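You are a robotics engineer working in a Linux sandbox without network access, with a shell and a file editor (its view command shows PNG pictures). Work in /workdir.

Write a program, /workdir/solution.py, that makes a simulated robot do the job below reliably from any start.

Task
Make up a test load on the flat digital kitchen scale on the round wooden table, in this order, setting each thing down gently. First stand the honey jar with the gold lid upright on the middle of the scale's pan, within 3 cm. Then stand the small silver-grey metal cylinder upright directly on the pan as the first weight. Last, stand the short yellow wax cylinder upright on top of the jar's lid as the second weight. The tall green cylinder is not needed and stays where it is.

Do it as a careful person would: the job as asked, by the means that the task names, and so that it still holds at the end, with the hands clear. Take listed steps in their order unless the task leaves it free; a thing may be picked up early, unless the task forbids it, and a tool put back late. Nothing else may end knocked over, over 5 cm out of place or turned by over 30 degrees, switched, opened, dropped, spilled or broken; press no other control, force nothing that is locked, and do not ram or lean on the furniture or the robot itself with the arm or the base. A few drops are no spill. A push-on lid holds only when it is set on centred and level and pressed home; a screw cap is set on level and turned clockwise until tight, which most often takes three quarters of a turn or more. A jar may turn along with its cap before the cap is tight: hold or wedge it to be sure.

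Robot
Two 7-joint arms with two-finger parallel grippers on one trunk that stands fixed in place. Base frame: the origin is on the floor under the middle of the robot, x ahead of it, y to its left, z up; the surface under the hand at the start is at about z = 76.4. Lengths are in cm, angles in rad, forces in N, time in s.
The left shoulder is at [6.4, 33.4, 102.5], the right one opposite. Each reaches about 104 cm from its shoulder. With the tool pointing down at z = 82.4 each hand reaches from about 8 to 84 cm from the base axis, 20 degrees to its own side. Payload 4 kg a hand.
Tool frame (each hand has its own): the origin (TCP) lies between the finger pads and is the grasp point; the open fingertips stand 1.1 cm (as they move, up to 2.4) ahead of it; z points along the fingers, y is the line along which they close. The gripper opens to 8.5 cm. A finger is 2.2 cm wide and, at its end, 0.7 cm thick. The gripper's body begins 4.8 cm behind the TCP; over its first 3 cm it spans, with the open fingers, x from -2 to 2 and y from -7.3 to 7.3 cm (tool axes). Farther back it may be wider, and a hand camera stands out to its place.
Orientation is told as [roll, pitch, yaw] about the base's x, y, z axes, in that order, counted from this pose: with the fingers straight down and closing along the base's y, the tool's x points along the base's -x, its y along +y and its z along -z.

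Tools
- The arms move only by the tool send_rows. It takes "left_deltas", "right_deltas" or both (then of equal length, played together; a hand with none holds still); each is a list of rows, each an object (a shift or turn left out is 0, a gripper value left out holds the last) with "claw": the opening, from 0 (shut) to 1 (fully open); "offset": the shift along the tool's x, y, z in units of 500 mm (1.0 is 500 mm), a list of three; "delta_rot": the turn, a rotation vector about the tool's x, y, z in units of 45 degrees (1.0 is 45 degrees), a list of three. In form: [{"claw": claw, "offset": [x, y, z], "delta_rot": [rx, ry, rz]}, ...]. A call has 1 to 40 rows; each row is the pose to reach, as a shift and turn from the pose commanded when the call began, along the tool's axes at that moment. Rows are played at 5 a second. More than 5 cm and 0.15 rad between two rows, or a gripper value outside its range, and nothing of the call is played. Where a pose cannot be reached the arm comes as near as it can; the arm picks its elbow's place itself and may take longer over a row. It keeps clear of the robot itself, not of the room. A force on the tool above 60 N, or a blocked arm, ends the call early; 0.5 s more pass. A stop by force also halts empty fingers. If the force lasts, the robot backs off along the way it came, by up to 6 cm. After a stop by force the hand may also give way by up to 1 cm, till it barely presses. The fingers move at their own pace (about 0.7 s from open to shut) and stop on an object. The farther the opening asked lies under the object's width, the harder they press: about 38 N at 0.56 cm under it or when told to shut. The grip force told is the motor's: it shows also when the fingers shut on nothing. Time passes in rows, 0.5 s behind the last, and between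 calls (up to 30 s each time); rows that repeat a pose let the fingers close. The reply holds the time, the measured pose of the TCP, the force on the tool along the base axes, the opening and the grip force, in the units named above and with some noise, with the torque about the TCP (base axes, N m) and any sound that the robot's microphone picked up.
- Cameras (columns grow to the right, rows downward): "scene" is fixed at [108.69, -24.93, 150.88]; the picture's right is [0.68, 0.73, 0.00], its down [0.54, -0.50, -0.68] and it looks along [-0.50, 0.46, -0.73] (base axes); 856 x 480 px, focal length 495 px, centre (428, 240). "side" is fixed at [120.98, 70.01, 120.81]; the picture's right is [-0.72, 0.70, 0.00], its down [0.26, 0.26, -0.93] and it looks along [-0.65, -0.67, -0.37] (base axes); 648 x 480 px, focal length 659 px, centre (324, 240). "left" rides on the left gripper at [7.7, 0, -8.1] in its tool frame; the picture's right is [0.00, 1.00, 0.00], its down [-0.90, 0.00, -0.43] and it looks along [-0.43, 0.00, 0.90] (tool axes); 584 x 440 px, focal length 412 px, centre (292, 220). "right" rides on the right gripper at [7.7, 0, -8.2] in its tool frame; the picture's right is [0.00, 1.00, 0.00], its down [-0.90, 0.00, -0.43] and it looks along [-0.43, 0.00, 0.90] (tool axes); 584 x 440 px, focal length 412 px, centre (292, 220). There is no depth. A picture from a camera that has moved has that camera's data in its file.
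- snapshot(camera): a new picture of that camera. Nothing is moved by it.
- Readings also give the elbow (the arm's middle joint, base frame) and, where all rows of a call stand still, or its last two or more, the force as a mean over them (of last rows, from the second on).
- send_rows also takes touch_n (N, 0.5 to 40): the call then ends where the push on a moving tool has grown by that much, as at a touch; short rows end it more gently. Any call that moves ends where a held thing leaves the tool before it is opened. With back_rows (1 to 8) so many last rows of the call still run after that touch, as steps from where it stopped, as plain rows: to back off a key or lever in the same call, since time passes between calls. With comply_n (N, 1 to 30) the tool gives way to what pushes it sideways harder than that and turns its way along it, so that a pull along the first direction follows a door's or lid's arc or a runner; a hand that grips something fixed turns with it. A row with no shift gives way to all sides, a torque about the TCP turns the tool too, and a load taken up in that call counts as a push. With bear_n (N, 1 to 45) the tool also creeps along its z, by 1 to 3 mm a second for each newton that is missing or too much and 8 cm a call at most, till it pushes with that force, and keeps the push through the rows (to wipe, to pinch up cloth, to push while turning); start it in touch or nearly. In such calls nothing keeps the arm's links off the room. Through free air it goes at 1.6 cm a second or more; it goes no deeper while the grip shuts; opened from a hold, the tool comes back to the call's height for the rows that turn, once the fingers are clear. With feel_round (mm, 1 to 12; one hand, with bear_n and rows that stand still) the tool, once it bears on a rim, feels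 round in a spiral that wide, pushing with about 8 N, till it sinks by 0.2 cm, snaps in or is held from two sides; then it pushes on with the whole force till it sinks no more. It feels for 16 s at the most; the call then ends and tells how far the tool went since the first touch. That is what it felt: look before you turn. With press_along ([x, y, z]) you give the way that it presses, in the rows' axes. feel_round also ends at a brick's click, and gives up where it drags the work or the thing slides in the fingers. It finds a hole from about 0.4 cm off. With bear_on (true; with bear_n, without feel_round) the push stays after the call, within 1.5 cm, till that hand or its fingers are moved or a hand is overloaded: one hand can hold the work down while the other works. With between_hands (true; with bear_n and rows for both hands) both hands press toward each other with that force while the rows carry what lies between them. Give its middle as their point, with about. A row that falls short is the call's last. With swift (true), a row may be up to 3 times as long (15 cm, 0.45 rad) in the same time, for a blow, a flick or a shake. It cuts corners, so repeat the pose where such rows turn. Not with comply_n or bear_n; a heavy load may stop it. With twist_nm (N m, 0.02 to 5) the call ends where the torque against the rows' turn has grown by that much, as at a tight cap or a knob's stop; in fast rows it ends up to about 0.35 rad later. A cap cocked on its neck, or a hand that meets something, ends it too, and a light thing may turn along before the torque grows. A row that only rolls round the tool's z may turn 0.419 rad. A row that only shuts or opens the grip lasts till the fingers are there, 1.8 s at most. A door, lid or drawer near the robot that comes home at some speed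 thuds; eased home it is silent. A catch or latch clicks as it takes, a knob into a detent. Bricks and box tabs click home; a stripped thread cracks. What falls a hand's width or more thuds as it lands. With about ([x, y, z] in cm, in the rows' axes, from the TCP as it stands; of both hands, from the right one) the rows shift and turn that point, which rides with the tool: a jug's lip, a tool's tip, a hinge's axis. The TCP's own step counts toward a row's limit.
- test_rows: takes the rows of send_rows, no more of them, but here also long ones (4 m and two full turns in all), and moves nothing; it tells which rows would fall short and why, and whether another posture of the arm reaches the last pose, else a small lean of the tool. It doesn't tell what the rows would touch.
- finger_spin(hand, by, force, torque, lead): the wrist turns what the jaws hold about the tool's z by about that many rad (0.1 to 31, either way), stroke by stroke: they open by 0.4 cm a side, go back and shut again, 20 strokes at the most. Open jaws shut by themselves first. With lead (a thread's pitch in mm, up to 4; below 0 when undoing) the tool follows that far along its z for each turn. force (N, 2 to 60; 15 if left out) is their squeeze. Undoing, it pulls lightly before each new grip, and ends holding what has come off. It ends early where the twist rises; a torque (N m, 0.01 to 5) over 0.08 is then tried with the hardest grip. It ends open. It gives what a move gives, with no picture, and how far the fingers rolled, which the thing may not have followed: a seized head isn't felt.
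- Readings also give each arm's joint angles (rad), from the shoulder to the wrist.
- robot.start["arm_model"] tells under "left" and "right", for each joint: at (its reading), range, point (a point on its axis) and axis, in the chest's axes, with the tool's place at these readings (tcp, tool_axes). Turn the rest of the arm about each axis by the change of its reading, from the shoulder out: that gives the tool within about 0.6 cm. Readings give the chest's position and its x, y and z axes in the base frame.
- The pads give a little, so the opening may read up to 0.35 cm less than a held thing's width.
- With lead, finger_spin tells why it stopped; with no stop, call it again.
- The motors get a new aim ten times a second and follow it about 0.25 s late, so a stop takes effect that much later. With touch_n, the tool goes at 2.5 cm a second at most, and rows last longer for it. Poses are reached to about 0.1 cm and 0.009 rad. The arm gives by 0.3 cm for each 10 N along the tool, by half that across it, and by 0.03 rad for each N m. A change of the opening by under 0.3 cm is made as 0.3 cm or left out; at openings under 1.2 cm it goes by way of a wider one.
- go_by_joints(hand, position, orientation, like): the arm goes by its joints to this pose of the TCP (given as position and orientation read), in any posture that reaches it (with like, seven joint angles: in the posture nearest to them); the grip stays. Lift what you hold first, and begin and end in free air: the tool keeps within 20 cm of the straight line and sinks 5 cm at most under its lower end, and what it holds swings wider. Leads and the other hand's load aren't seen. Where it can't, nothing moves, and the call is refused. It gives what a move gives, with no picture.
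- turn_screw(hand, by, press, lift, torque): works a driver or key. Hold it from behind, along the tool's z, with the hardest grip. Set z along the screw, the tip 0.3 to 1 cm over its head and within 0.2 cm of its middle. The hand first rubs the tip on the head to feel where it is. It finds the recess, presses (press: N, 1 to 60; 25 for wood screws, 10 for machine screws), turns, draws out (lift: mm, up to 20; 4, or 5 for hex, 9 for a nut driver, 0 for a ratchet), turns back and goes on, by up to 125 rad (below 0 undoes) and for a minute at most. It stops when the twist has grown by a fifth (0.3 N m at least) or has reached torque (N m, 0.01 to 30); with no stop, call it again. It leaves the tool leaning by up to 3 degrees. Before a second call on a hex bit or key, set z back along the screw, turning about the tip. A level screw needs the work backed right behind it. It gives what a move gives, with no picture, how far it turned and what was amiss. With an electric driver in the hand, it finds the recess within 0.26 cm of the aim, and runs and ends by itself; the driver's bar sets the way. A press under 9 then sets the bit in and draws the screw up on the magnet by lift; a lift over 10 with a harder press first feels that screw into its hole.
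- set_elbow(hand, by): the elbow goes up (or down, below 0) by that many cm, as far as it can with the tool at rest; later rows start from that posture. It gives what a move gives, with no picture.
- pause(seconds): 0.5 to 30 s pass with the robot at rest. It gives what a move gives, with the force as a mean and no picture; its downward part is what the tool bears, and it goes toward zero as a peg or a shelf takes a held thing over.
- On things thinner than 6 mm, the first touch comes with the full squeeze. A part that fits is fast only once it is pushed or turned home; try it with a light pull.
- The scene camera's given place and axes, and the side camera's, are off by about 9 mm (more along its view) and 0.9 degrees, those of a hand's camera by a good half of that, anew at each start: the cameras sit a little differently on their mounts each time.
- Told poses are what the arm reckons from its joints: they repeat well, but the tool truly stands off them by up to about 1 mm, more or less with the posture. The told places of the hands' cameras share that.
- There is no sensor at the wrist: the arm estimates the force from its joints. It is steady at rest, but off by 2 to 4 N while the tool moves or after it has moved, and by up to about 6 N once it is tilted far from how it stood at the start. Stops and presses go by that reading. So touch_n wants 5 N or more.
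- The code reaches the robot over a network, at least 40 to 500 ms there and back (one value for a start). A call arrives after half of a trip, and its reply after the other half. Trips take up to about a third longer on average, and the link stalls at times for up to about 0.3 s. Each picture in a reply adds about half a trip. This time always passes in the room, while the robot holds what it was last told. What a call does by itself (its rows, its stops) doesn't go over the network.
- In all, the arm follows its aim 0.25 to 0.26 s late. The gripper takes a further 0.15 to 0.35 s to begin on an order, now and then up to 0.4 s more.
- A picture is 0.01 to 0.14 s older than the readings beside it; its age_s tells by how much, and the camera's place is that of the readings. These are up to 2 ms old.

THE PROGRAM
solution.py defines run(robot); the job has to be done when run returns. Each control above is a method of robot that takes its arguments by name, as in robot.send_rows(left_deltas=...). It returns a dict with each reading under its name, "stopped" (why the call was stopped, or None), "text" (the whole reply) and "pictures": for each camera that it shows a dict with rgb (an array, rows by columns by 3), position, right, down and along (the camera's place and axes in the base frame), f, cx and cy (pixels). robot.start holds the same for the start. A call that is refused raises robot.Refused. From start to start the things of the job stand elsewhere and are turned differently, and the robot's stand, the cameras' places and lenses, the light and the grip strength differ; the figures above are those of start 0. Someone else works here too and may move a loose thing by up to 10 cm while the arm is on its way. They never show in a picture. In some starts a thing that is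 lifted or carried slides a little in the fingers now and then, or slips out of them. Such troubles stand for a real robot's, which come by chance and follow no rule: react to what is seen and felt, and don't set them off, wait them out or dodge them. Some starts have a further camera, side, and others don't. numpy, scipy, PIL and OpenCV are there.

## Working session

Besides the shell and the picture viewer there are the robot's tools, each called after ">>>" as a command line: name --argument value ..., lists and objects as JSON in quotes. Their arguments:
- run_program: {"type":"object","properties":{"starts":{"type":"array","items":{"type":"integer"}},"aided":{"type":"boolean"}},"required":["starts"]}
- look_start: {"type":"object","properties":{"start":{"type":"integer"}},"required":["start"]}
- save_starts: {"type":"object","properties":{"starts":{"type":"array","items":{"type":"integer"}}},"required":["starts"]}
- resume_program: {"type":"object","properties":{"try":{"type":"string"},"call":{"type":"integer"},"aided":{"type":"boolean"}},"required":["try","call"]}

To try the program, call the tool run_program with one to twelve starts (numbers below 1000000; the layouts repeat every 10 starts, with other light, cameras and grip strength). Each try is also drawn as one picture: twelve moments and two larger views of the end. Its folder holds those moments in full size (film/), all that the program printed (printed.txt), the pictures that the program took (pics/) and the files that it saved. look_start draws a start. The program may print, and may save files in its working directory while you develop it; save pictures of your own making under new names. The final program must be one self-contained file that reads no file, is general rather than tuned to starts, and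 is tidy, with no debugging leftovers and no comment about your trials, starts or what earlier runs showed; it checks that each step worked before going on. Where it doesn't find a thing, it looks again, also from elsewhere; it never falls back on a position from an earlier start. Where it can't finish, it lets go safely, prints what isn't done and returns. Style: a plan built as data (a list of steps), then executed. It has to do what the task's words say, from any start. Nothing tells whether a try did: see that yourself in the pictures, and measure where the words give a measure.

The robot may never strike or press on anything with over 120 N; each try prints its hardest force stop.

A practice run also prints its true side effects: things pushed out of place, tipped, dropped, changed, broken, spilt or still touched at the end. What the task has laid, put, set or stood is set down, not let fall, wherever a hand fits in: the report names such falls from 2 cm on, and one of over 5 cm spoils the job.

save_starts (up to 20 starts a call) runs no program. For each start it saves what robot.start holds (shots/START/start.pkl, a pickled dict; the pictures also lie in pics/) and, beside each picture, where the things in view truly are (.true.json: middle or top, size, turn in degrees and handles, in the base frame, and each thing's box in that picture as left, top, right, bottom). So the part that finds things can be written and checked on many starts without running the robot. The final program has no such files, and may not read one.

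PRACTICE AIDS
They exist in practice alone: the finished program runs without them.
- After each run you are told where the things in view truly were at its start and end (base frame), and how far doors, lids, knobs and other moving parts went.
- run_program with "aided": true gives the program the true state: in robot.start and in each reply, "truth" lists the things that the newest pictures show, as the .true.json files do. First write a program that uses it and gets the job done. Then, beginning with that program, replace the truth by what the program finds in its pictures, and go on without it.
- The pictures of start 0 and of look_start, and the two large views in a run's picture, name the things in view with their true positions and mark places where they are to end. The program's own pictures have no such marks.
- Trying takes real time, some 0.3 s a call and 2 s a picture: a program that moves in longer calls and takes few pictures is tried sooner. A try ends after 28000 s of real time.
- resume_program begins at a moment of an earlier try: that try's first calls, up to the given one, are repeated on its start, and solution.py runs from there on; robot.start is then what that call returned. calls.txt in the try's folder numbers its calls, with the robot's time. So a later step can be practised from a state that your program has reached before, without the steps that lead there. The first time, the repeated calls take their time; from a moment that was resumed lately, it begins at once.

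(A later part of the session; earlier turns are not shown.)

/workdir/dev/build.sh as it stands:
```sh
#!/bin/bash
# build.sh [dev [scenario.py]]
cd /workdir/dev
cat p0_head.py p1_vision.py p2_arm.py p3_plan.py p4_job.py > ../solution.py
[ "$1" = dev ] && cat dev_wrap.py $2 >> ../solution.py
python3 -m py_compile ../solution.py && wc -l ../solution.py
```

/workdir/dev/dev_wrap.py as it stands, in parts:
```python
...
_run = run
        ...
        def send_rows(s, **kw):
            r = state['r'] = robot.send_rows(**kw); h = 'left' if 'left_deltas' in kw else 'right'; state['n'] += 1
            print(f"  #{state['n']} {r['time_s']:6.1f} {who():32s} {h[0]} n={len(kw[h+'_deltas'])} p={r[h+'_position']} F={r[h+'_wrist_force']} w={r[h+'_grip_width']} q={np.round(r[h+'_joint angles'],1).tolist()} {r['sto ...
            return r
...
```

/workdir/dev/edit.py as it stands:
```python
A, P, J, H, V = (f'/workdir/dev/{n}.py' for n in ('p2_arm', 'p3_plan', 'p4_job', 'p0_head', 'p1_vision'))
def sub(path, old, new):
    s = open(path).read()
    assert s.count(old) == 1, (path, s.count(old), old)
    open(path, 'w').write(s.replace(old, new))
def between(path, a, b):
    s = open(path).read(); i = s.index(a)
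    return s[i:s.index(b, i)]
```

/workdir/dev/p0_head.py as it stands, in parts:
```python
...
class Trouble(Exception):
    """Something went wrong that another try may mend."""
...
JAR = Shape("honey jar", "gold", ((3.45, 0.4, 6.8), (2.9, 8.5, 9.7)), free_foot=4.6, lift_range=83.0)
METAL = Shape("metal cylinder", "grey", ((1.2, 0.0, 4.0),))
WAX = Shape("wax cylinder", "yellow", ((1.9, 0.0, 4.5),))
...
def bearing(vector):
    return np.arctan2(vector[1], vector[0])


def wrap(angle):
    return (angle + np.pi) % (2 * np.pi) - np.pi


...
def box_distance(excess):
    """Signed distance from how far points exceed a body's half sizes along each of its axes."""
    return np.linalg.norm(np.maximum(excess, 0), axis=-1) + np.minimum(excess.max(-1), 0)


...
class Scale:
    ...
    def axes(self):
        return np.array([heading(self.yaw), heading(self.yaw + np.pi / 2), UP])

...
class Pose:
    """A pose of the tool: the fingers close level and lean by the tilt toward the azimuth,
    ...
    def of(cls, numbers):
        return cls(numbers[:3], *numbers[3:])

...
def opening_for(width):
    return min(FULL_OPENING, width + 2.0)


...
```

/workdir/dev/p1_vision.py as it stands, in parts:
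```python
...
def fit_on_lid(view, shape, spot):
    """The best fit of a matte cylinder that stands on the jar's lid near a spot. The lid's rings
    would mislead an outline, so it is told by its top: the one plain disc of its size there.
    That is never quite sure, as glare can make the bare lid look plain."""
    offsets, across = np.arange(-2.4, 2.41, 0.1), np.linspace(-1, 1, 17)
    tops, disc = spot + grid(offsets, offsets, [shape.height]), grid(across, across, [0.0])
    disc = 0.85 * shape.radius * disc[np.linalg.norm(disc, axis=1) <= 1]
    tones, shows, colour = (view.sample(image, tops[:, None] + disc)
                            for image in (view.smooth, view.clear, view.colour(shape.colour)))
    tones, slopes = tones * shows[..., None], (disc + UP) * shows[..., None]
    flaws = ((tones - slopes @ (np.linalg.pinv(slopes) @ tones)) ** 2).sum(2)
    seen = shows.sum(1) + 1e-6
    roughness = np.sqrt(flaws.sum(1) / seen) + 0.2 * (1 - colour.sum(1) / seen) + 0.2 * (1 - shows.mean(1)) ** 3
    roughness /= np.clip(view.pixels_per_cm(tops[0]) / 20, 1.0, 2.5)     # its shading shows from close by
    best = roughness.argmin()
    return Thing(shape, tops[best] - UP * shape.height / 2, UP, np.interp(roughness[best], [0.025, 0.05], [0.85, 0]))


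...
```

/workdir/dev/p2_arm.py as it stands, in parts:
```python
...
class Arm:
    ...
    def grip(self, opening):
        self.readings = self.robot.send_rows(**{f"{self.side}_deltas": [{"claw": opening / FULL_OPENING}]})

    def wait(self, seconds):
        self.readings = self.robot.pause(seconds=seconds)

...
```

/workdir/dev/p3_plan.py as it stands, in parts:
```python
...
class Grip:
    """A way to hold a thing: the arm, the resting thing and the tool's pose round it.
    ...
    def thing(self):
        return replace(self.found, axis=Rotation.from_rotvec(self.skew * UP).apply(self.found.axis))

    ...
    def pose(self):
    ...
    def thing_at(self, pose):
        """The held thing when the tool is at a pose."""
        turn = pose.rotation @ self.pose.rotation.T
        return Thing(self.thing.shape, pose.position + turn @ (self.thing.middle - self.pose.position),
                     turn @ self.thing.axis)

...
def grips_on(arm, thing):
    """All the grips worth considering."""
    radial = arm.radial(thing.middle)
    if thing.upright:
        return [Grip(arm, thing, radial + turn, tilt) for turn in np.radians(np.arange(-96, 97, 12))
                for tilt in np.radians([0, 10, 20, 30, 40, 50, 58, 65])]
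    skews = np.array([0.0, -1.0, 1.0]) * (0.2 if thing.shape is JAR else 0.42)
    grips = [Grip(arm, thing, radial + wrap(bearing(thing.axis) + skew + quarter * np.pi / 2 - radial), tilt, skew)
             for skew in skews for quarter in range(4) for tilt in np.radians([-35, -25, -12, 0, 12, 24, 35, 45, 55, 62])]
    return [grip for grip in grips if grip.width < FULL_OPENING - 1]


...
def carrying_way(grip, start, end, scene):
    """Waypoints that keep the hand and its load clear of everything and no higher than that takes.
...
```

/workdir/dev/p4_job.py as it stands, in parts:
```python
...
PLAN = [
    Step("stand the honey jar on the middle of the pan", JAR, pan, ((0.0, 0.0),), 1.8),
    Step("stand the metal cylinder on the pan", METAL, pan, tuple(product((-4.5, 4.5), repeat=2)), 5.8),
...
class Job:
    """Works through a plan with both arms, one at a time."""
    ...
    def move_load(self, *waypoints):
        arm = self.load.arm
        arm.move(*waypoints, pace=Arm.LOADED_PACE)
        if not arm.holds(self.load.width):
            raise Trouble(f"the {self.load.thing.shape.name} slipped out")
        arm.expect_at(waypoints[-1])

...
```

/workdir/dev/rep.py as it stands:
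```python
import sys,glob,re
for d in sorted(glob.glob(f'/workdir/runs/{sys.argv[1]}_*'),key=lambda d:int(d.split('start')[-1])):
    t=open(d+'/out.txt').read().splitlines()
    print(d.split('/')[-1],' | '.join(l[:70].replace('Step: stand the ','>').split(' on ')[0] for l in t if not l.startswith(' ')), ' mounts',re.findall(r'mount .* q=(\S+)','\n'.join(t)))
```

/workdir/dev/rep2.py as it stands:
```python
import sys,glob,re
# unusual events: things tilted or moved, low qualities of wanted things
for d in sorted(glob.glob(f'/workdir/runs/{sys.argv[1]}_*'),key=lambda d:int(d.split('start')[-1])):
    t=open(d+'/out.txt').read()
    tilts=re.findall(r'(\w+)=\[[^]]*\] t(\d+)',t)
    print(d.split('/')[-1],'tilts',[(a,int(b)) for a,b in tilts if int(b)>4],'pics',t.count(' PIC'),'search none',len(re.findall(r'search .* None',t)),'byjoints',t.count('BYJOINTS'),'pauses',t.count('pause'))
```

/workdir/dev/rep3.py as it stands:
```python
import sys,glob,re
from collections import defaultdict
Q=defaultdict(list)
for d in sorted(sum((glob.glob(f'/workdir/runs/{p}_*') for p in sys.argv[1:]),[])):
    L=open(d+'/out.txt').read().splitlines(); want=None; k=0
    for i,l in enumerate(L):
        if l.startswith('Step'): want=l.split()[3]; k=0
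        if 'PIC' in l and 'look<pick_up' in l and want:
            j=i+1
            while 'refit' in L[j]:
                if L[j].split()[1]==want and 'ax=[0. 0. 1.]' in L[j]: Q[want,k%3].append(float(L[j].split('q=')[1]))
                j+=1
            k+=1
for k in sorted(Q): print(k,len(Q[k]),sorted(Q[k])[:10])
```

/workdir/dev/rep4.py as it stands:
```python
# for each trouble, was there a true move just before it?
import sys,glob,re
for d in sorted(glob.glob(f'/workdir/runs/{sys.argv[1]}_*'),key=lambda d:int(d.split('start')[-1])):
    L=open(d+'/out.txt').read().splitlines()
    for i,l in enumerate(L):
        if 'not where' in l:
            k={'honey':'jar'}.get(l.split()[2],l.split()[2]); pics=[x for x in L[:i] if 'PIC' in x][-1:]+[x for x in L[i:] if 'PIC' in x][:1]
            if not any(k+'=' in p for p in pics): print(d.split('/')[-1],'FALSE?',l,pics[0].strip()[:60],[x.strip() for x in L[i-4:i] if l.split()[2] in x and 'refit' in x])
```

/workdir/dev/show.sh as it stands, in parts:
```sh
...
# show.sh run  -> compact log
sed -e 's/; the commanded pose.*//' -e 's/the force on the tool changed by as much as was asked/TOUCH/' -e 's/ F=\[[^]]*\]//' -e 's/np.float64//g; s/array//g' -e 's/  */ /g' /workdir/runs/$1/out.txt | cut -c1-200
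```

```bash
cd /workdir/dev; sed -i 's/JAR, pan, ((0.0, 0.0),), 1.8)/JAR, pan, ((0.0, 0.0),), 1.5)/' p4_job.py; ./build.sh; awk 'length>120{print FILENAME": "FNR": "length": "$0}' p0_head.py p1_vision.py p2_arm.py p3_plan.py p4_job.py; python3 -m pyflakes ../solution.py 2>&1 | head; python3 - <<'E'
import ast,re
s=open('/workdir/solution.py').read(); t=ast.parse(s)
names=set()
for n in ast.walk(t):
    if isinstance(n,(ast.FunctionDef,ast.ClassDef)): names.add(n.name)
    if isinstance(n,ast.Name) and isinstance(n.ctx,ast.Store): names.add(n.id)
    if isinstance(n,ast.Attribute) and isinstance(n.ctx,ast.Store): names.add(n.attr)
    if isinstance(n,ast.alias): names.add(n.asname or n.name)
print([n for n in names if len(re.findall(r'\b'+re.escape(n)+r'\b',s))<2])
# unused locals / args
for f in ast.walk(t):
    if isinstance(f,ast.FunctionDef):
        st={n.id for n in ast.walk(f) if isinstance(n,ast.Name) and isinstance(n.ctx,ast.Store)}|{a.arg for a in f.args.args}
        ld={n.id for n in ast.walk(f) if isinstance(n,ast.Name) and isinstance(n.ctx,ast.Load)}
        if st-ld-{'_','self'}: print(f.name,st-ld)
E
```

```text
1328 ../solution.py
p2_arm.py: 78: 122:             self.readings = self.robot.send_rows(**{f"{self.side}_deltas": rows}, **({"touch_n": touch} if touch else {}))
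p3_plan.py: 93: 123:     return -(strain + crowding + turn + 0.75 * abs(pose.tilt - 0.35) + 0.01 * np.linalg.norm(pose.position - arm.shoulder))
p3_plan.py: 104: 122:              for skew in skews for quarter in range(4) for tilt in np.radians([-35, -25, -12, 0, 12, 24, 35, 45, 55, 62])]
python3.13: No module named pyflakes
['run']
```

```bash
cd /workdir/dev; cat > e8.py <<'E'
from edit import *
sub(A,'''        try:
            self.readings = self.robot.send_rows(**{f"{self.side}_deltas": rows}, **({"touch_n": touch} if touch else {}))
''','''        options = {"touch_n": touch} if touch else {}
        try:
            self.readings = self.robot.send_rows(**{f"{self.side}_deltas": rows}, **options)
''')
sub(P,'''    return -(strain + crowding + turn + 0.75 * abs(pose.tilt - 0.35) + 0.01 * np.linalg.norm(pose.position - arm.shoulder))
''','''    reach = 0.01 * np.linalg.norm(pose.position - arm.shoulder)
    return -(strain + crowding + turn + reach + 0.75 * abs(pose.tilt - 0.35))
''')
sub(P,'''    grips = [Grip(arm, thing, radial + wrap(bearing(thing.axis) + skew + quarter * np.pi / 2 - radial), tilt, skew)
             for skew in skews for quarter in range(4) for tilt in np.radians([-35, -25, -12, 0, 12, 24, 35, 45, 55, 62])]
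''','''    tilts = np.radians([-35, -25, -12, 0, 12, 24, 35, 45, 55, 62])
    grips = [Grip(arm, thing, radial + wrap(bearing(thing.axis) + skew + quarter * np.pi / 2 - radial), tilt, skew)
             for skew, quarter, tilt in product(skews, range(4), tilts)]
''')
E
python3 e8.py; ./build.sh dev
```

```text
1399 ../solution.py
```

>>> run_program --starts '[60,61,62,63,64,65,66,67,68,69,70,73]' --aided true

```text
start 60: the program ran to its end; ended at 230 s after 96 calls; force stops 0; side effects: none; picture: runs/019_start60/film.png
truly, at the start (base frame, cm): honey jar middle [86.6, 38.6, 81.2], turned 20.0 degrees; kitchen scale pan top [66.8, 14.9, 78.2], turned -90.0 degrees; solder ingot middle [75.5, -5.7, 78.4], turned 109.0 degrees; cake of wax middle [89.1, 0.2, 78.6], turned 48.0 degrees; lid middle [86.6, 38.6, 85.6], turned 20.0 degrees; kitchen scale tare button middle [56.4, 9.4, 78.3], slid to -0.0 (shut 0.0, open 0.2); kitchen scale middle [65.0, 14.9, 77.3], turned -90.0 degrees; bar of polishing compound middle [83.0, 27.9, 80.4], turned -90.0 degrees
truly, at the end (base frame, cm): honey jar middle [66.6, 15.1, 83.0], turned 19.0 degrees; kitchen scale pan top [66.8, 14.9, 78.2], turned -90.0 degrees; solder ingot middle [62.3, 10.6, 80.2], turned 125.0 degrees; cake of wax middle [66.4, 15.1, 90.4], turned 50.0 degrees; lid middle [66.6, 15.1, 87.4], turned 19.0 degrees
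truly, parts that move: kitchen scale tare button slides from 0 (shut) to 2 (open) mm: -0 at the start, -0 to -0 on the way, -0 at the end

start 61: the program ran to its end; ended at 188 s after 90 calls; force stops 0; side effects: none; picture: runs/019_start61/film.png
truly, at the start (base frame, cm): honey jar middle [60.0, 22.2, 81.2], turned 101.0 degrees; kitchen scale pan top [48.8, -5.0, 78.2], turned -90.0 degrees; solder ingot middle [50.1, -17.9, 78.4], turned 177.0 degrees; cake of wax middle [65.5, -9.3, 78.6], turned 94.0 degrees; lid middle [60.0, 22.2, 85.6], turned 101.0 degrees; kitchen scale tare button middle [38.4, -10.5, 78.3], slid to -0.0 (shut 0.0, open 0.2); bar of polishing compound middle [65.0, 8.0, 80.4], turned -90.0 degrees; kitchen scale middle [47.0, -5.0, 77.3], turned -90.0 degrees
truly, at the end (base frame, cm): honey jar middle [48.9, -5.3, 83.0], turned 84.0 degrees; kitchen scale pan top [48.8, -5.0, 78.2], turned -90.0 degrees; solder ingot middle [44.1, -9.5, 80.2], turned 153.0 degrees; cake of wax middle [48.8, -5.3, 90.4], turned 106.0 degrees; lid middle [48.9, -5.3, 87.4], turned 84.0 degrees
truly, parts that move: kitchen scale tare button slides from 0 (shut) to 2 (open) mm: -0 at the start, -0 to -0 on the way, -0 at the end

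start 62: the program ran to its end; ended at 222 s after 84 calls; force stops 0; side effects: none; picture: runs/019_start62/film.png
truly, at the start (base frame, cm): honey jar middle [64.3, 33.3, 81.2], turned -52.0 degrees; kitchen scale pan top [61.8, 9.5, 78.2], turned -90.0 degrees; solder ingot middle [63.2, -2.4, 78.4], turned -162.0 degrees; cake of wax middle [47.4, -7.2, 78.6], turned 34.0 degrees; lid middle [64.3, 33.3, 85.6], turned -52.0 degrees; kitchen scale tare button middle [51.4, 4.0, 78.3], slid to -0.0 (shut 0.0, open 0.2); kitchen scale middle [60.0, 9.5, 77.3], turned -90.0 degrees
truly, at the end (base frame, cm): honey jar middle [62.2, 9.1, 83.0], turned -75.0 degrees; kitchen scale pan top [61.8, 9.5, 78.2], turned -90.0 degrees; solder ingot middle [57.5, 4.9, 80.2], turned 146.0 degrees; cake of wax middle [62.3, 8.7, 90.4], turned 55.0 degrees; lid middle [62.2, 9.1, 87.4], turned -75.0 degrees
truly, parts that move: kitchen scale tare button slides from 0 (shut) to 2 (open) mm: -0 at the start, -0 to -0 on the way, -0 at the end

start 63: the program ran to its end; ended at 169 s after 77 calls; force stops 0; side effects: none; picture: runs/019_start63/film.png
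truly, at the start (base frame, cm): honey jar middle [94.1, 27.4, 81.2], turned -109.0 degrees; kitchen scale pan top [74.6, 0.0, 78.2], turned -90.0 degrees; solder ingot middle [72.4, -38.9, 78.4], turned 157.0 degrees; cake of wax middle [66.2, -27.5, 78.6], turned 106.0 degrees; lid middle [94.1, 27.4, 85.6], turned -109.0 degrees; kitchen scale tare button middle [64.2, -5.5, 78.3], slid to -0.0 (shut 0.0, open 0.2); kitchen scale middle [72.8, 0.0, 77.3], turned -90.0 degrees
truly, at the end (base frame, cm): honey jar middle [74.3, 0.3, 83.0], turned -163.0 degrees; kitchen scale pan top [74.6, 0.0, 78.2], turned -90.0 degrees; solder ingot middle [70.1, -4.3, 80.2], turned -158.0 degrees; cake of wax middle [74.1, 0.0, 90.4], turned 125.0 degrees; lid middle [74.3, 0.3, 87.4], turned -163.0 degrees
truly, parts that move: kitchen scale tare button slides from 0 (shut) to 2 (open) mm: -0 at the start, -0 to -0 on the way, -0 at the end

start 64: the program ran to its end; ended at 241 s after 106 calls; force stops 0; side effects: none; picture: runs/019_start64/film.png
truly, at the start (base frame, cm): honey jar middle [41.7, -10.3, 81.2], turned -136.0 degrees; kitchen scale pan top [61.8, -17.6, 78.2], turned -90.0 degrees; solder ingot middle [74.8, -26.8, 78.4], turned -19.0 degrees; cake of wax middle [82.9, -20.4, 78.6], turned -154.0 degrees; lid middle [41.7, -10.3, 85.6], turned -136.0 degrees; kitchen scale tare button middle [51.4, -23.1, 78.3], slid to -0.0 (shut 0.0, open 0.2); kitchen scale middle [60.0, -17.6, 77.3], turned -90.0 degrees
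truly, at the end (base frame, cm): honey jar middle [61.8, -17.3, 83.0], turned -123.0 degrees; kitchen scale pan top [61.8, -17.6, 78.2], turned -90.0 degrees; solder ingot middle [57.2, -21.9, 80.2], turned 30.0 degrees; cake of wax middle [61.7, -17.3, 90.4], turned -147.0 degrees; lid middle [61.8, -17.3, 87.4], turned -123.0 degrees; kitchen scale tare button middle [51.4, -23.1, 78.3], slid to -0.0 (shut 0.0, open 0.2)
truly, parts that move: kitchen scale tare button slides from 0 (shut) to 2 (open) mm: -0 at the start, -0 to -0 on the way, -0 at the end

start 65: the program ran to its end; ended at 182 s after 76 calls; force stops 0; side effects: none; picture: runs/019_start65/film.png
truly, at the start (base frame, cm): honey jar middle [57.6, 22.2, 81.2], turned -21.0 degrees; kitchen scale pan top [62.2, 0.0, 78.2], turned -90.0 degrees; solder ingot middle [64.1, -25.5, 78.4], turned -7.0 degrees; cake of wax middle [66.7, -19.6, 78.6], turned 60.0 degrees; lid middle [57.6, 22.2, 85.6], turned -21.0 degrees; kitchen scale tare button middle [51.8, -5.5, 78.3], slid to -0.0 (shut 0.0, open 0.2); kitchen scale middle [60.4, 0.0, 77.3], turned -90.0 degrees; bar of polishing compound middle [78.4, 13.0, 80.4], turned -90.0 degrees
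truly, at the end (base frame, cm): honey jar middle [62.4, 0.1, 83.0], turned -16.0 degrees; kitchen scale pan top [62.2, 0.0, 78.2], turned -90.0 degrees; solder ingot middle [57.6, -4.5, 80.2], turned -2.0 degrees; cake of wax middle [62.4, 0.2, 90.4], turned 77.0 degrees; lid middle [62.4, 0.1, 87.4], turned -16.0 degrees
truly, parts that move: kitchen scale tare button slides from 0 (shut) to 2 (open) mm: -0 at the start, -0 to -0 on the way, -0 at the end

start 66: the program ran to its end; ended at 198 s after 83 calls; force stops 0; side effects: none; picture: runs/019_start66/film.png
truly, at the start (base frame, cm): honey jar middle [68.2, 25.7, 81.2], turned 151.0 degrees; kitchen scale pan top [61.8, 8.8, 78.2], turned -90.0 degrees; solder ingot middle [57.2, -25.9, 78.4], turned -38.0 degrees; cake of wax middle [76.8, 7.1, 78.6], turned -11.0 degrees; lid middle [68.2, 25.7, 85.6], turned 151.0 degrees; kitchen scale middle [60.0, 8.8, 77.3], turned -90.0 degrees; kitchen scale tare button middle [51.4, 3.3, 78.3], slid to -0.0 (shut 0.0, open 0.2); bar of polishing compound middle [78.0, 21.8, 80.4], turned -90.0 degrees
truly, at the end (base frame, cm): honey jar middle [62.1, 8.9, 83.0], turned 135.0 degrees; kitchen scale pan top [61.8, 8.8, 78.2], turned -90.0 degrees; solder ingot middle [57.5, 4.4, 80.2], turned -18.0 degrees; cake of wax middle [62.2, 8.9, 90.4], turned 10.0 degrees; lid middle [62.1, 8.9, 87.4], turned 135.0 degrees
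truly, parts that move: kitchen scale tare button slides from 0 (shut) to 2 (open) mm: -0 at the start, -0 to -0 on the way, -0 at the end

start 67: the program ran to its end; ended at 167 s after 75 calls; force stops 0; side effects: none; picture: runs/019_start67/film.png
truly, at the start (base frame, cm): honey jar middle [57.7, 17.1, 81.2], turned 6.0 degrees; kitchen scale pan top [53.0, -5.0, 78.2], turned -90.0 degrees; solder ingot middle [45.9, -19.5, 78.4], turned 105.0 degrees; cake of wax middle [78.3, -18.3, 78.6], turned -1.0 degrees; lid middle [57.7, 17.1, 85.6], turned 6.0 degrees; kitchen scale tare button middle [42.6, -10.5, 78.3], slid to -0.0 (shut 0.0, open 0.2); kitchen scale middle [51.2, -5.0, 77.3], turned -90.0 degrees; bar of polishing compound middle [69.2, 8.0, 80.4], turned -90.0 degrees
truly, at the end (base frame, cm): honey jar middle [53.2, -4.9, 83.0], turned -16.0 degrees; kitchen scale pan top [53.0, -5.0, 78.2], turned -90.0 degrees; solder ingot middle [48.7, -9.5, 80.2], turned 131.0 degrees; cake of wax middle [53.0, -4.9, 90.4], turned 18.0 degrees; lid middle [53.2, -4.9, 87.4], turned -16.0 degrees
truly, parts that move: kitchen scale tare button slides from 0 (shut) to 2 (open) mm: -0 at the start, -0 to -0 on the way, -0 at the end

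start 68: the program ran to its end; ended at 185 s after 72 calls; force stops 0; side effects: none; picture: runs/019_start68/film.png
truly, at the start (base frame, cm): honey jar middle [80.4, 46.2, 81.2], turned 130.0 degrees; kitchen scale pan top [61.8, 16.9, 78.2], turned -90.0 degrees; solder ingot middle [62.4, -17.2, 78.4], turned -126.0 degrees; cake of wax middle [56.5, -10.1, 78.6], turned 131.0 degrees; lid middle [80.4, 46.2, 85.6], turned 130.0 degrees; kitchen scale tare button middle [51.4, 11.4, 78.3], slid to -0.0 (shut 0.0, open 0.2); kitchen scale middle [60.0, 16.9, 77.3], turned -90.0 degrees
truly, at the end (base frame, cm): honey jar middle [62.4, 17.3, 83.0], turned 104.0 degrees; kitchen scale pan top [61.8, 16.9, 78.2], turned -90.0 degrees; solder ingot middle [57.7, 12.4, 80.2], turned -90.0 degrees; cake of wax middle [62.4, 17.2, 90.4], turned 156.0 degrees; lid middle [62.4, 17.3, 87.4], turned 104.0 degrees
truly, parts that move: kitchen scale tare button slides from 0 (shut) to 2 (open) mm: -0 at the start, -0 to -0 on the way, -0 at the end

start 69: the program ran to its end; ended at 183 s after 75 calls; force stops 0; side effects: none; picture: runs/019_start69/film.png
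truly, at the start (base frame, cm): honey jar middle [53.6, 5.7, 81.2], turned 92.0 degrees; kitchen scale pan top [72.0, 0.0, 78.2], turned -90.0 degrees; solder ingot middle [42.9, -12.7, 78.4], turned -42.0 degrees; cake of wax middle [57.0, -16.7, 78.6], turned 60.0 degrees; lid middle [53.6, 5.7, 85.6], turned 92.0 degrees; kitchen scale tare button middle [61.6, -5.5, 78.3], slid to -0.0 (shut 0.0, open 0.2); kitchen scale middle [70.2, 0.0, 77.3], turned -90.0 degrees
truly, at the end (base frame, cm): honey jar middle [72.1, -0.4, 83.0], turned 96.0 degrees; kitchen scale pan top [72.0, 0.0, 78.2], turned -90.0 degrees; solder ingot middle [67.4, 4.2, 80.2], turned -32.0 degrees; cake of wax middle [72.2, -0.3, 90.4], turned 78.0 degrees; lid middle [72.1, -0.4, 87.4], turned 96.0 degrees
truly, parts that move: kitchen scale tare button slides from 0 (shut) to 2 (open) mm: -0 at the start, -0 to -0 on the way, -0 at the end

start 70: the program ran to its end; ended at 178 s after 75 calls; force stops 0; side effects: none; picture: runs/019_start70/film.png
truly, at the start (base frame, cm): honey jar middle [86.6, 38.6, 81.2], turned 20.0 degrees; kitchen scale pan top [66.8, 14.9, 78.2], turned -90.0 degrees; solder ingot middle [75.5, -5.7, 78.4], turned 109.0 degrees; cake of wax middle [89.1, 0.2, 78.6], turned 48.0 degrees; lid middle [86.6, 38.6, 85.6], turned 20.0 degrees; kitchen scale tare button middle [56.4, 9.4, 78.3], slid to -0.0 (shut 0.0, open 0.2); kitchen scale middle [65.0, 14.9, 77.3], turned -90.0 degrees; bar of polishing compound middle [83.0, 27.9, 80.4], turned -90.0 degrees
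truly, at the end (base frame, cm): honey jar middle [66.8, 15.3, 83.0], turned -1.0 degrees; kitchen scale pan top [66.8, 14.9, 78.2], turned -90.0 degrees; solder ingot middle [62.3, 10.8, 80.2], turned 125.0 degrees; cake of wax middle [66.9, 15.5, 90.4], turned 65.0 degrees; lid middle [66.8, 15.3, 87.4], turned -1.0 degrees
truly, parts that move: kitchen scale tare button slides from 0 (shut) to 2 (open) mm: -0 at the start, -0 to -0 on the way, -0 at the end

start 73: the program ran to its end; ended at 178 s after 73 calls; force stops 0; side effects: none; picture: runs/019_start73/film.png
truly, at the start (base frame, cm): honey jar middle [94.1, 27.4, 81.2], turned -109.0 degrees; kitchen scale pan top [74.6, 0.0, 78.2], turned -90.0 degrees; solder ingot middle [72.4, -38.9, 78.4], turned 157.0 degrees; cake of wax middle [66.2, -27.5, 78.6], turned 106.0 degrees; lid middle [94.1, 27.4, 85.6], turned -109.0 degrees; kitchen scale tare button middle [64.2, -5.5, 78.3], slid to -0.0 (shut 0.0, open 0.2)
truly, at the end (base frame, cm): honey jar middle [74.5, -0.1, 83.0], turned -99.0 degrees; kitchen scale pan top [74.6, 0.0, 78.2], turned -90.0 degrees; solder ingot middle [70.1, -4.4, 80.2], turned -158.0 degrees; cake of wax middle [74.5, -0.1, 90.4], turned 126.0 degrees; lid middle [74.5, -0.1, 87.4], turned -99.0 degrees
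truly, parts that move: kitchen scale tare button slides from 0 (shut) to 2 (open) mm: -0 at the start, -0 to -0 on the way, -0 at the end
```

```bash
cd /workdir; python3 dev/rep.py 019 | sed 's/honey jar/jar/g; s/ cylinder//g; s/stopped: stopped in//g' | cut -c1-400; python3 dev/rep4.py 019; python3 dev/rep2.py 019 | cut -c1-120; python3 dev/rep3.py 019
```

```text
019_start60 >jar | Trouble: the left arm  row 7 (left hand): the held  | >jar | >metal | >wax  mounts ['0.93', '0.90']
019_start61 >jar | Trouble: the left arm  row 7 (left hand): the held  | >jar | >metal | >wax  mounts ['0.93', '0.87']
019_start62 >jar | >metal | >wax  mounts ['0.92', '0.92']
019_start63 >jar | >metal | >wax  mounts ['0.93', '0.93']
019_start64 >jar | Trouble: the right arm  row 7 (right hand): the hel | >jar | >metal | Trouble: the metal is not where it was | >metal | >wax  mounts ['0.91', '0.93']
019_start65 >jar | >metal | >wax  mounts ['0.92', '0.87']
019_start66 >jar | >metal | Trouble: the metal is not where it was | >metal | >wax  mounts ['0.93', '0.93']
019_start67 >jar | >metal | >wax  mounts ['0.91', '0.91']
019_start68 >jar | >metal | >wax  mounts ['0.86', '0.91']
019_start69 >jar | >metal | >wax  mounts ['0.92', '0.93']
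019_start70 >jar | >metal | >wax  mounts ['0.92', '0.90']
019_start73 >jar | >metal | >wax  mounts ['0.92', '0.93']
019_start60 tilts [] pics 25 search none 4 byjoints 1 pauses 1
019_start61 tilts [] pics 26 search none 2 byjoints 0 pauses 1
019_start62 tilts [] pics 28 search none 7 byjoints 0 pauses 0
019_start63 tilts [] pics 23 search none 6 byjoints 0 pauses 0
019_start64 tilts [] pics 32 search none 10 byjoints 0 pauses 1
019_start65 tilts [] pics 24 search none 5 byjoints 0 pauses 0
019_start66 tilts [] pics 27 search none 3 byjoints 0 pauses 0
019_start67 tilts [] pics 24 search none 4 byjoints 0 pauses 0
019_start68 tilts [] pics 23 search none 1 byjoints 0 pauses 0
019_start69 tilts [] pics 25 search none 5 byjoints 0 pauses 0
019_start70 tilts [] pics 22 search none 4 byjoints 1 pauses 0
019_start73 tilts [] pics 23 search none 6 byjoints 0 pauses 0
('honey', 0) 15 [0.64, 0.9, 0.97, 1.0, 1.0, 1.0, 1.0, 1.0, 1.0, 1.0]
('honey', 1) 15 [0.93, 0.93, 0.95, 0.96, 0.96, 1.0, 1.0, 1.0, 1.0, 1.0]
('honey', 2) 15 [0.68, 0.71, 0.74, 0.76, 0.8, 0.82, 0.86, 0.86, 0.86, 0.93]
('metal', 0) 14 [0.98, 1.0, 1.0, 1.0, 1.0, 1.0, 1.0, 1.0, 1.0, 1.0]
('metal', 1) 14 [0.08, 0.08, 0.88, 0.92, 0.93, 0.97, 0.98, 0.99, 1.0, 1.0]
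('metal', 2) 12 [0.66, 0.77, 0.78, 0.83, 0.86, 0.86, 0.88, 0.92, 0.94, 0.94]
('wax', 0) 12 [1.0, 1.0, 1.0, 1.0, 1.0, 1.0, 1.0, 1.0, 1.0, 1.0]
('wax', 1) 12 [1.0, 1.0, 1.0, 1.0, 1.0, 1.0, 1.0, 1.0, 1.0, 1.0]
('wax', 2) 12 [0.89, 0.97, 1.0, 1.0, 1.0, 1.0, 1.0, 1.0, 1.0, 1.0]
```

```bash
cd /workdir; for s in 60 61 64; do echo == $s; sed -e 's/; the commanded pose.*//' -e 's/ q=\[[^]]*\]//' -e 's/  */ /g' runs/019_start$s/out.txt | awk '/Step: stand the metal/{exit} 1' | grep -E "plan|grip<|carry|pause|PIC.*jar=" | tail -n +2| sed 's/np.float64//g; s/array//g' | cut -c1-170; done
```

```text
== 60
 #6 PIC0 calibrate left jar=[86.6, 38.6, 81.2] t0 pan=[66.8, 14.9, 78.2] tNone metal=[75.5, -5.7, 78.4] t0 wax=[89.1, 0.2, 78.6] t0
 #9 28.8 grip<calibrate r n=1 p=[44.98, -47.95, 111.94] F=[-0.5, 0.8, 1.0] w=5.42 
 plan 0.3s ('left', ([86.53, 38.8 , 82.94, 0.08, 0.35]), 0, ([66.65, 15.06, 84.74, -0.28, 0.35]))
 #22 55.8 grip<pick_up l n=1 p=[86.49, 38.59, 82.97] F=[1.5, -0.1, 2.2] w=6.71 
 #23 58.3 carry l n=7 p=[86.51, 38.77, 87.15] F=[2.0, 2.1, 5.9] w=5.93 stopped in row 7 (left hand): the held thing left the tool
 #24 pause {'seconds': 2.0}
 #25 62.2 carry<unload l n=2 p=[86.51, 38.78, 87.15] F=[2.0, 0.7, 4.5] w=5.93 
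 #26 63.5 carry<unload l n=2 p=[86.51, 38.44, 87.17] F=[1.4, 0.0, -1.8] w=5.93 
 #30 71.4 grip<set_down<unload l n=1 p=[86.49, 38.52, 87.17] F=[2.7, 1.9, 1.3] w=8.5 
 plan 0.4s ('left', ([86.52, 38.57, 82.99, 0.28, 0.52]), 0, ([66.65, 15.06, 84.79, 0.27, 0.52]))
 #35 PIC7 look<pick_up left jar=[86.1, 38.6, 81.2] t0
 #40 89.0 grip<pick_up l n=1 p=[86.12, 38.62, 83.05] F=[3.5, 3.6, 4.2] w=6.94 
 #41 91.4 carry l n=7 p=[86.12, 38.55, 87.04] F=[2.1, -1.0, -4.9] w=6.94 
 #42 98.9 carry l n=34 p=[61.85, 13.72, 89.4] F=[3.2, 1.7, -2.8] w=6.94 
 #43 PIC10 look<look_past_load left jar=[61.8, 13.7, 87.6] t1
 #45 PIC11 look<look_past_load left jar=[66.6, 15.1, 87.5] t1
 #47 110.0 grip<set_down l n=1 p=[66.66, 15.05, 84.85] F=[3.8, 0.4, 1.7] w=8.5 
 #51 PIC12 look<look_at<inspect left jar=[66.6, 15.1, 83.0] t0
== 61
 #3 PIC0 calibrate left jar=[60.0, 22.2, 81.2] t0 pan=[48.8, -5.0, 78.2] tNone metal=[50.1, -17.9, 78.4] t0 wax=[65.5, -9.3, 78.6] t0
 #5 18.6 grip<calibrate r n=1 p=[44.98, -47.97, 112.03] F=[-0.3, 1.9, -1.1] w=5.43 
 plan 0.6s ('left', ([60.03, 21.92, 82.94, -0.21, 0.35]), 0, ([48.8 , -5.38, 84.74, -0.74, 0.35]))
 #22 53.8 grip<pick_up l n=1 p=[59.96, 22.13, 82.9] F=[0.8, 0.0, -1.3] w=6.91 
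 #23 56.1 carry l n=7 p=[60.03, 22.09, 87.19] F=[2.2, 2.5, 0.9] w=5.91 stopped in row 7 (left hand): the held thing left the tool
 #24 pause {'seconds': 2.0}
 #25 59.7 carry<unload l n=2 p=[60.04, 22.14, 87.18] F=[1.9, 1.1, -3.0] w=5.91 
 #26 60.6 carry<unload l n=2 p=[59.84, 22.03, 87.46] F=[1.2, 0.1, -5.7] w=5.91 
 #30 67.1 grip<set_down<unload l n=1 p=[59.86, 22.02, 87.18] F=[1.1, -1.2, -1.4] w=8.53 
 plan 0.7s ('right', ([59.93, 22.08, 82.94, 0.8 , 0.35]), 0, ([48.8 , -5.38, 84.74, 0.58, 0.35]))
 #36 PIC8 look<pick_up right jar=[60.0, 22.4, 81.2] t0
 #41 90.4 grip<pick_up r n=1 p=[59.94, 22.39, 82.94] F=[1.4, 1.7, -2.3] w=6.89 
 #42 92.5 carry r n=7 p=[59.9, 22.44, 87.02] F=[-1.9, 2.3, -6.8] w=6.89 
 #43 98.6 carry r n=28 p=[44.62, -8.14, 89.17] F=[-0.7, 1.4, -6.1] w=6.89 
 #44 PIC11 look<look_past_load right jar=[44.7, -8.1, 87.4] t0
 #46 PIC12 look<look_past_load right jar=[48.9, -5.4, 87.4] t0
 #48 108.8 grip<set_down r n=1 p=[48.82, -5.41, 84.79] F=[-0.1, 2.2, -1.8] w=8.53 
 #52 PIC13 look<look_at<inspect right jar=[48.9, -5.3, 83.0] t0
== 64
 #4 PIC0 calibrate left jar=[41.7, -10.3, 81.2] t0 pan=[61.8, -17.6, 78.2] tNone metal=[74.8, -26.8, 78.4] t0 wax=[82.9, -20.4, 78.6] t0
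 #6 18.6 grip<calibrate r n=1 p=[45.0, -48.01, 111.97] F=[-1.4, 0.2, -0.8] w=5.44 
 plan 0.6s ('right', ([41.54, -9.93, 82.83, 0.59, 0.17]), 0, ([ 61.72, -17.34, 84.63, 0.28, 0.17]))
 #26 65.2 grip<pick_up r n=1 p=[41.57, -10.35, 82.92] F=[-1.5, 1.4, -0.5] w=6.85 
 #27 67.4 carry r n=7 p=[41.5, -10.36, 86.74] F=[-1.2, -0.3, -2.2] w=5.96 stopped in row 7 (right hand): the held thing left the tool
 #28 pause {'seconds': 2.0}
 #29 71.2 carry<unload r n=2 p=[41.48, -10.37, 87.1] F=[-0.5, -0.3, -7.1] w=5.96 
 #30 72.3 carry<unload r n=2 p=[41.53, -10.34, 87.54] F=[-1.7, 0.5, -7.3] w=5.96 
 #34 79.1 grip<set_down<unload r n=1 p=[41.54, -10.33, 86.78] F=[-0.2, -0.1, 0.7] w=8.53 
 plan 1.0s ('left', ([ 41.52, -10.33, 82.94, -0.89, 0.35]), 0, ([ 61.72, -17.34, 84.74, -0.74, 0.35]))
 #45 105.0 grip<pick_up l n=1 p=[41.54, -10.3, 82.93] F=[-3.5, 0.1, 1.9] w=6.89 
 #46 107.3 carry l n=7 p=[41.61, -10.28, 87.01] F=[-2.4, -0.5, -5.3] w=6.89 
 #47 111.2 carry l n=15 p=[58.02, -13.93, 89.19] F=[-1.7, -0.5, -4.4] w=6.89 
 #48 PIC13 look<look_past_load left jar=[58.0, -13.8, 87.5] t0
 #50 PIC14 look<look_past_load left jar=[61.7, -17.3, 87.5] t0
 #52 122.6 grip<set_down l n=1 p=[61.77, -17.46, 84.74] F=[-1.4, 0.0, 1.0] w=8.53 
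 #57 PIC15 look<look_at<inspect right jar=[61.8, -17.3, 83.0] t0
```

```bash
cd /workdir/dev; cat > s_drop.py <<'E'

def scenario(robot):
    rng = np.random.default_rng(int(robot.start['pictures']['scene']['rgb'].sum()) % 100000)
    todo = {JAR, METAL, WAX}; _carry = Job.carry
    def carry(self, end):
        g = self.load; shape = g.thing.shape
        if shape not in todo: return _carry(self, end)
        todo.discard(shape)
        lifted, *way = carrying_way(g, g.arm.pose, end, self.scene)
        fine = [Pose.of(a.numbers + s * (b.numbers - a.numbers)) for a, b in zip([lifted] + way, way) for s in (0, .33, .67)]
        sc = self.scene.scale
        d = [box_distance(np.abs((g.thing_at(p).middle - sc.middle) @ sc.axes.T)[:2] - [11, 8.5]) for p in fine]
        limit = rng.uniform(-.3, .9) * shape.radius if shape is not WAX else rng.uniform(-5, 1)
        k = next((i for i, x in enumerate(d) if x < limit), len(fine) - 1)
        self.move_load(lifted); self.move_load(*fine[:k + 1])
        g.arm.grip(opening_for(g.width)); g.arm.wait(1); g.arm.grip(0.0); g.arm.rows = [g.arm.pose]
        raise Trouble(f'SCENARIO dropped {shape.name} at {d[k]:.1f}')
    Job.carry = carry
    _run(robot)
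E
./build.sh dev s_drop.py
```

```text
1418 ../solution.py
```

>>> run_program --starts '[80,81,82,84,85,87,89]' --aided true

```text
start 80: the program ran to its end; ended at 528 s after 226 calls; force stops 0; side effects: none; picture: runs/020_start80/film.png
truly, at the start (base frame, cm): honey jar middle [86.6, 38.6, 81.2], turned 20.0 degrees; kitchen scale pan top [66.8, 14.9, 78.2], turned -90.0 degrees; solder ingot middle [75.5, -5.7, 78.4], turned 109.0 degrees; cake of wax middle [89.1, 0.2, 78.6], turned 48.0 degrees; lid middle [86.6, 38.6, 85.6], turned 20.0 degrees; kitchen scale tare button middle [56.4, 9.4, 78.3], slid to -0.0 (shut 0.0, open 0.2); kitchen scale middle [65.0, 14.9, 77.3], turned -90.0 degrees; bar of polishing compound middle [83.0, 27.9, 80.4], turned -90.0 degrees
truly, at the end (base frame, cm): honey jar middle [66.7, 14.8, 83.0], turned -13.0 degrees; kitchen scale pan top [66.8, 14.9, 78.2], turned -90.0 degrees; solder ingot middle [62.6, 10.6, 80.2], turned -149.0 degrees; cake of wax middle [66.6, 14.5, 90.4], turned -60.0 degrees; lid middle [66.7, 14.8, 87.4], turned -13.0 degrees
truly, parts that move: kitchen scale tare button slides from 0 (shut) to 2 (open) mm: -0 at the start, -0 to -0 on the way, -0 at the end

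start 81: the program ran to its end; ended at 386 s after 164 calls; force stops 0; side effects: wax piece tipped; picture: runs/020_start81/film.png
truly, at the start (base frame, cm): honey jar middle [60.0, 22.2, 81.2], turned 101.0 degrees; kitchen scale pan top [48.8, -5.0, 78.2], turned -90.0 degrees; solder ingot middle [50.1, -17.9, 78.4], turned 177.0 degrees; cake of wax middle [65.5, -9.3, 78.6], turned 94.0 degrees; lid middle [60.0, 22.2, 85.6], turned 101.0 degrees; kitchen scale tare button middle [38.4, -10.5, 78.3], slid to -0.0 (shut 0.0, open 0.2); kitchen scale middle [47.0, -5.0, 77.3], turned -90.0 degrees; bar of polishing compound middle [65.0, 8.0, 80.4], turned -90.0 degrees
truly, at the end (base frame, cm): honey jar middle [48.7, -4.9, 83.0], turned 84.0 degrees; kitchen scale pan top [48.8, -5.0, 78.2], turned -90.0 degrees; solder ingot middle [44.3, -9.6, 80.2], turned 5.0 degrees; cake of wax middle [48.7, -5.0, 90.4], turned -86.0 degrees; lid middle [48.7, -4.9, 87.4], turned 84.0 degrees
truly, parts that move: kitchen scale tare button slides from 0 (shut) to 2 (open) mm: -0 at the start, -0 to -0 on the way, -0 at the end

start 82: the program ran to its end; ended at 339 s after 166 calls; force stops 0; side effects: none; picture: runs/020_start82/film.png
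truly, at the start (base frame, cm): honey jar middle [64.3, 33.3, 81.2], turned -52.0 degrees; kitchen scale pan top [61.8, 9.5, 78.2], turned -90.0 degrees; solder ingot middle [63.2, -2.4, 78.4], turned -162.0 degrees; cake of wax middle [47.4, -7.2, 78.6], turned 34.0 degrees; lid middle [64.3, 33.3, 85.6], turned -52.0 degrees; kitchen scale tare button middle [51.4, 4.0, 78.3], slid to -0.0 (shut 0.0, open 0.2); kitchen scale middle [60.0, 9.5, 77.3], turned -90.0 degrees; bar of polishing compound middle [78.0, 22.5, 80.4], turned -90.0 degrees
truly, at the end (base frame, cm): honey jar middle [60.7, 8.5, 83.0], turned -64.0 degrees; kitchen scale pan top [61.8, 9.5, 78.2], turned -90.0 degrees; solder ingot middle [57.4, 13.9, 80.2], turned -76.0 degrees; cake of wax middle [60.8, 8.5, 90.4], turned 35.0 degrees; lid middle [60.7, 8.5, 87.4], turned -64.0 degrees
truly, parts that move: kitchen scale tare button slides from 0 (shut) to 2 (open) mm: -0 at the start, -0 to -0 on the way, -0 at the end

start 84: the program ran to its end; ended at 386 s after 155 calls; force stops 0; side effects: none; picture: runs/020_start84/film.png
truly, at the start (base frame, cm): honey jar middle [41.7, -10.3, 81.2], turned -136.0 degrees; kitchen scale pan top [61.8, -17.6, 78.2], turned -90.0 degrees; solder ingot middle [74.8, -26.8, 78.4], turned -19.0 degrees; cake of wax middle [82.9, -20.4, 78.6], turned -154.0 degrees; lid middle [41.7, -10.3, 85.6], turned -136.0 degrees; kitchen scale tare button middle [51.4, -23.1, 78.3], slid to -0.0 (shut 0.0, open 0.2); kitchen scale middle [60.0, -17.6, 77.3], turned -90.0 degrees; bar of polishing compound middle [78.0, -4.6, 80.4], turned -90.0 degrees
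truly, at the end (base frame, cm): honey jar middle [61.7, -17.8, 83.0], turned -31.0 degrees; kitchen scale pan top [61.8, -17.6, 78.2], turned -90.0 degrees; solder ingot middle [57.4, -13.1, 80.2], turned -95.0 degrees; cake of wax middle [61.8, -17.8, 90.4], turned -133.0 degrees; lid middle [61.7, -17.8, 87.4], turned -31.0 degrees; kitchen scale tare button middle [51.4, -23.1, 78.3], slid to -0.0 (shut 0.0, open 0.2)
truly, parts that move: kitchen scale tare button slides from 0 (shut) to 2 (open) mm: -0 at the start, -0 to -0 on the way, -0 at the end

start 85: the program ran to its end; ended at 345 s after 145 calls; force stops 0; side effects: wax piece tipped; picture: runs/020_start85/film.png
truly, at the start (base frame, cm): honey jar middle [57.6, 22.2, 81.2], turned -21.0 degrees; kitchen scale pan top [62.2, 0.0, 78.2], turned -90.0 degrees; solder ingot middle [64.1, -25.5, 78.4], turned -7.0 degrees; cake of wax middle [66.7, -19.6, 78.6], turned 60.0 degrees; lid middle [57.6, 22.2, 85.6], turned -21.0 degrees; kitchen scale tare button middle [51.8, -5.5, 78.3], slid to -0.0 (shut 0.0, open 0.2); kitchen scale middle [60.4, 0.0, 77.3], turned -90.0 degrees
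truly, at the end (base frame, cm): honey jar middle [61.9, 0.0, 83.0], turned 144.0 degrees; kitchen scale pan top [62.2, 0.0, 78.2], turned -90.0 degrees; solder ingot middle [57.1, -4.7, 80.2], turned 55.0 degrees; cake of wax middle [62.4, -0.2, 90.4], turned 60.0 degrees; lid middle [61.9, 0.0, 87.4], turned 144.0 degrees
truly, parts that move: kitchen scale tare button slides from 0 (shut) to 2 (open) mm: -0 at the start, -0 to -0 on the way, -0 at the end

start 87: the program ran to its end; ended at 296 s after 140 calls; force stops 0; side effects: none; picture: runs/020_start87/film.png
truly, at the start (base frame, cm): honey jar middle [57.7, 17.1, 81.2], turned 6.0 degrees; kitchen scale pan top [53.0, -5.0, 78.2], turned -90.0 degrees; solder ingot middle [45.9, -19.5, 78.4], turned 105.0 degrees; cake of wax middle [78.3, -18.3, 78.6], turned -1.0 degrees; lid middle [57.7, 17.1, 85.6], turned 6.0 degrees; kitchen scale tare button middle [42.6, -10.5, 78.3], slid to -0.0 (shut 0.0, open 0.2); kitchen scale middle [51.2, -5.0, 77.3], turned -90.0 degrees; bar of polishing compound middle [69.2, 8.0, 80.4], turned -90.0 degrees
truly, at the end (base frame, cm): honey jar middle [53.3, -5.1, 83.0], turned -61.0 degrees; kitchen scale pan top [53.0, -5.0, 78.2], turned -90.0 degrees; solder ingot middle [48.6, -0.6, 80.2], turned -179.0 degrees; cake of wax middle [53.5, -5.0, 90.4], turned 1.0 degrees; lid middle [53.3, -5.1, 87.4], turned -61.0 degrees
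truly, parts that move: kitchen scale tare button slides from 0 (shut) to 2 (open) mm: -0 at the start, -0 to -0 on the way, -0 at the end

start 89: the program ran to its end; ended at 371 s after 159 calls; force stops 0; side effects: wax piece tipped; picture: runs/020_start89/film.png
truly, at the start (base frame, cm): honey jar middle [53.6, 5.7, 81.2], turned 92.0 degrees; kitchen scale pan top [72.0, 0.0, 78.2], turned -90.0 degrees; solder ingot middle [42.9, -12.7, 78.4], turned -42.0 degrees; cake of wax middle [57.0, -16.7, 78.6], turned 60.0 degrees; lid middle [53.6, 5.7, 85.6], turned 92.0 degrees; kitchen scale tare button middle [61.6, -5.5, 78.3], slid to -0.0 (shut 0.0, open 0.2); kitchen scale middle [70.2, 0.0, 77.3], turned -90.0 degrees
truly, at the end (base frame, cm): honey jar middle [72.3, 0.4, 83.0], turned -13.0 degrees; kitchen scale pan top [72.0, 0.0, 78.2], turned -90.0 degrees; solder ingot middle [67.8, -4.5, 80.2], turned -76.0 degrees; cake of wax middle [72.6, 0.4, 90.4], turned -30.0 degrees; lid middle [72.3, 0.4, 87.4], turned -13.0 degrees
truly, parts that move: kitchen scale tare button slides from 0 (shut) to 2 (open) mm: -0 at the start, -0 to -0 on the way, -0 at the end
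```

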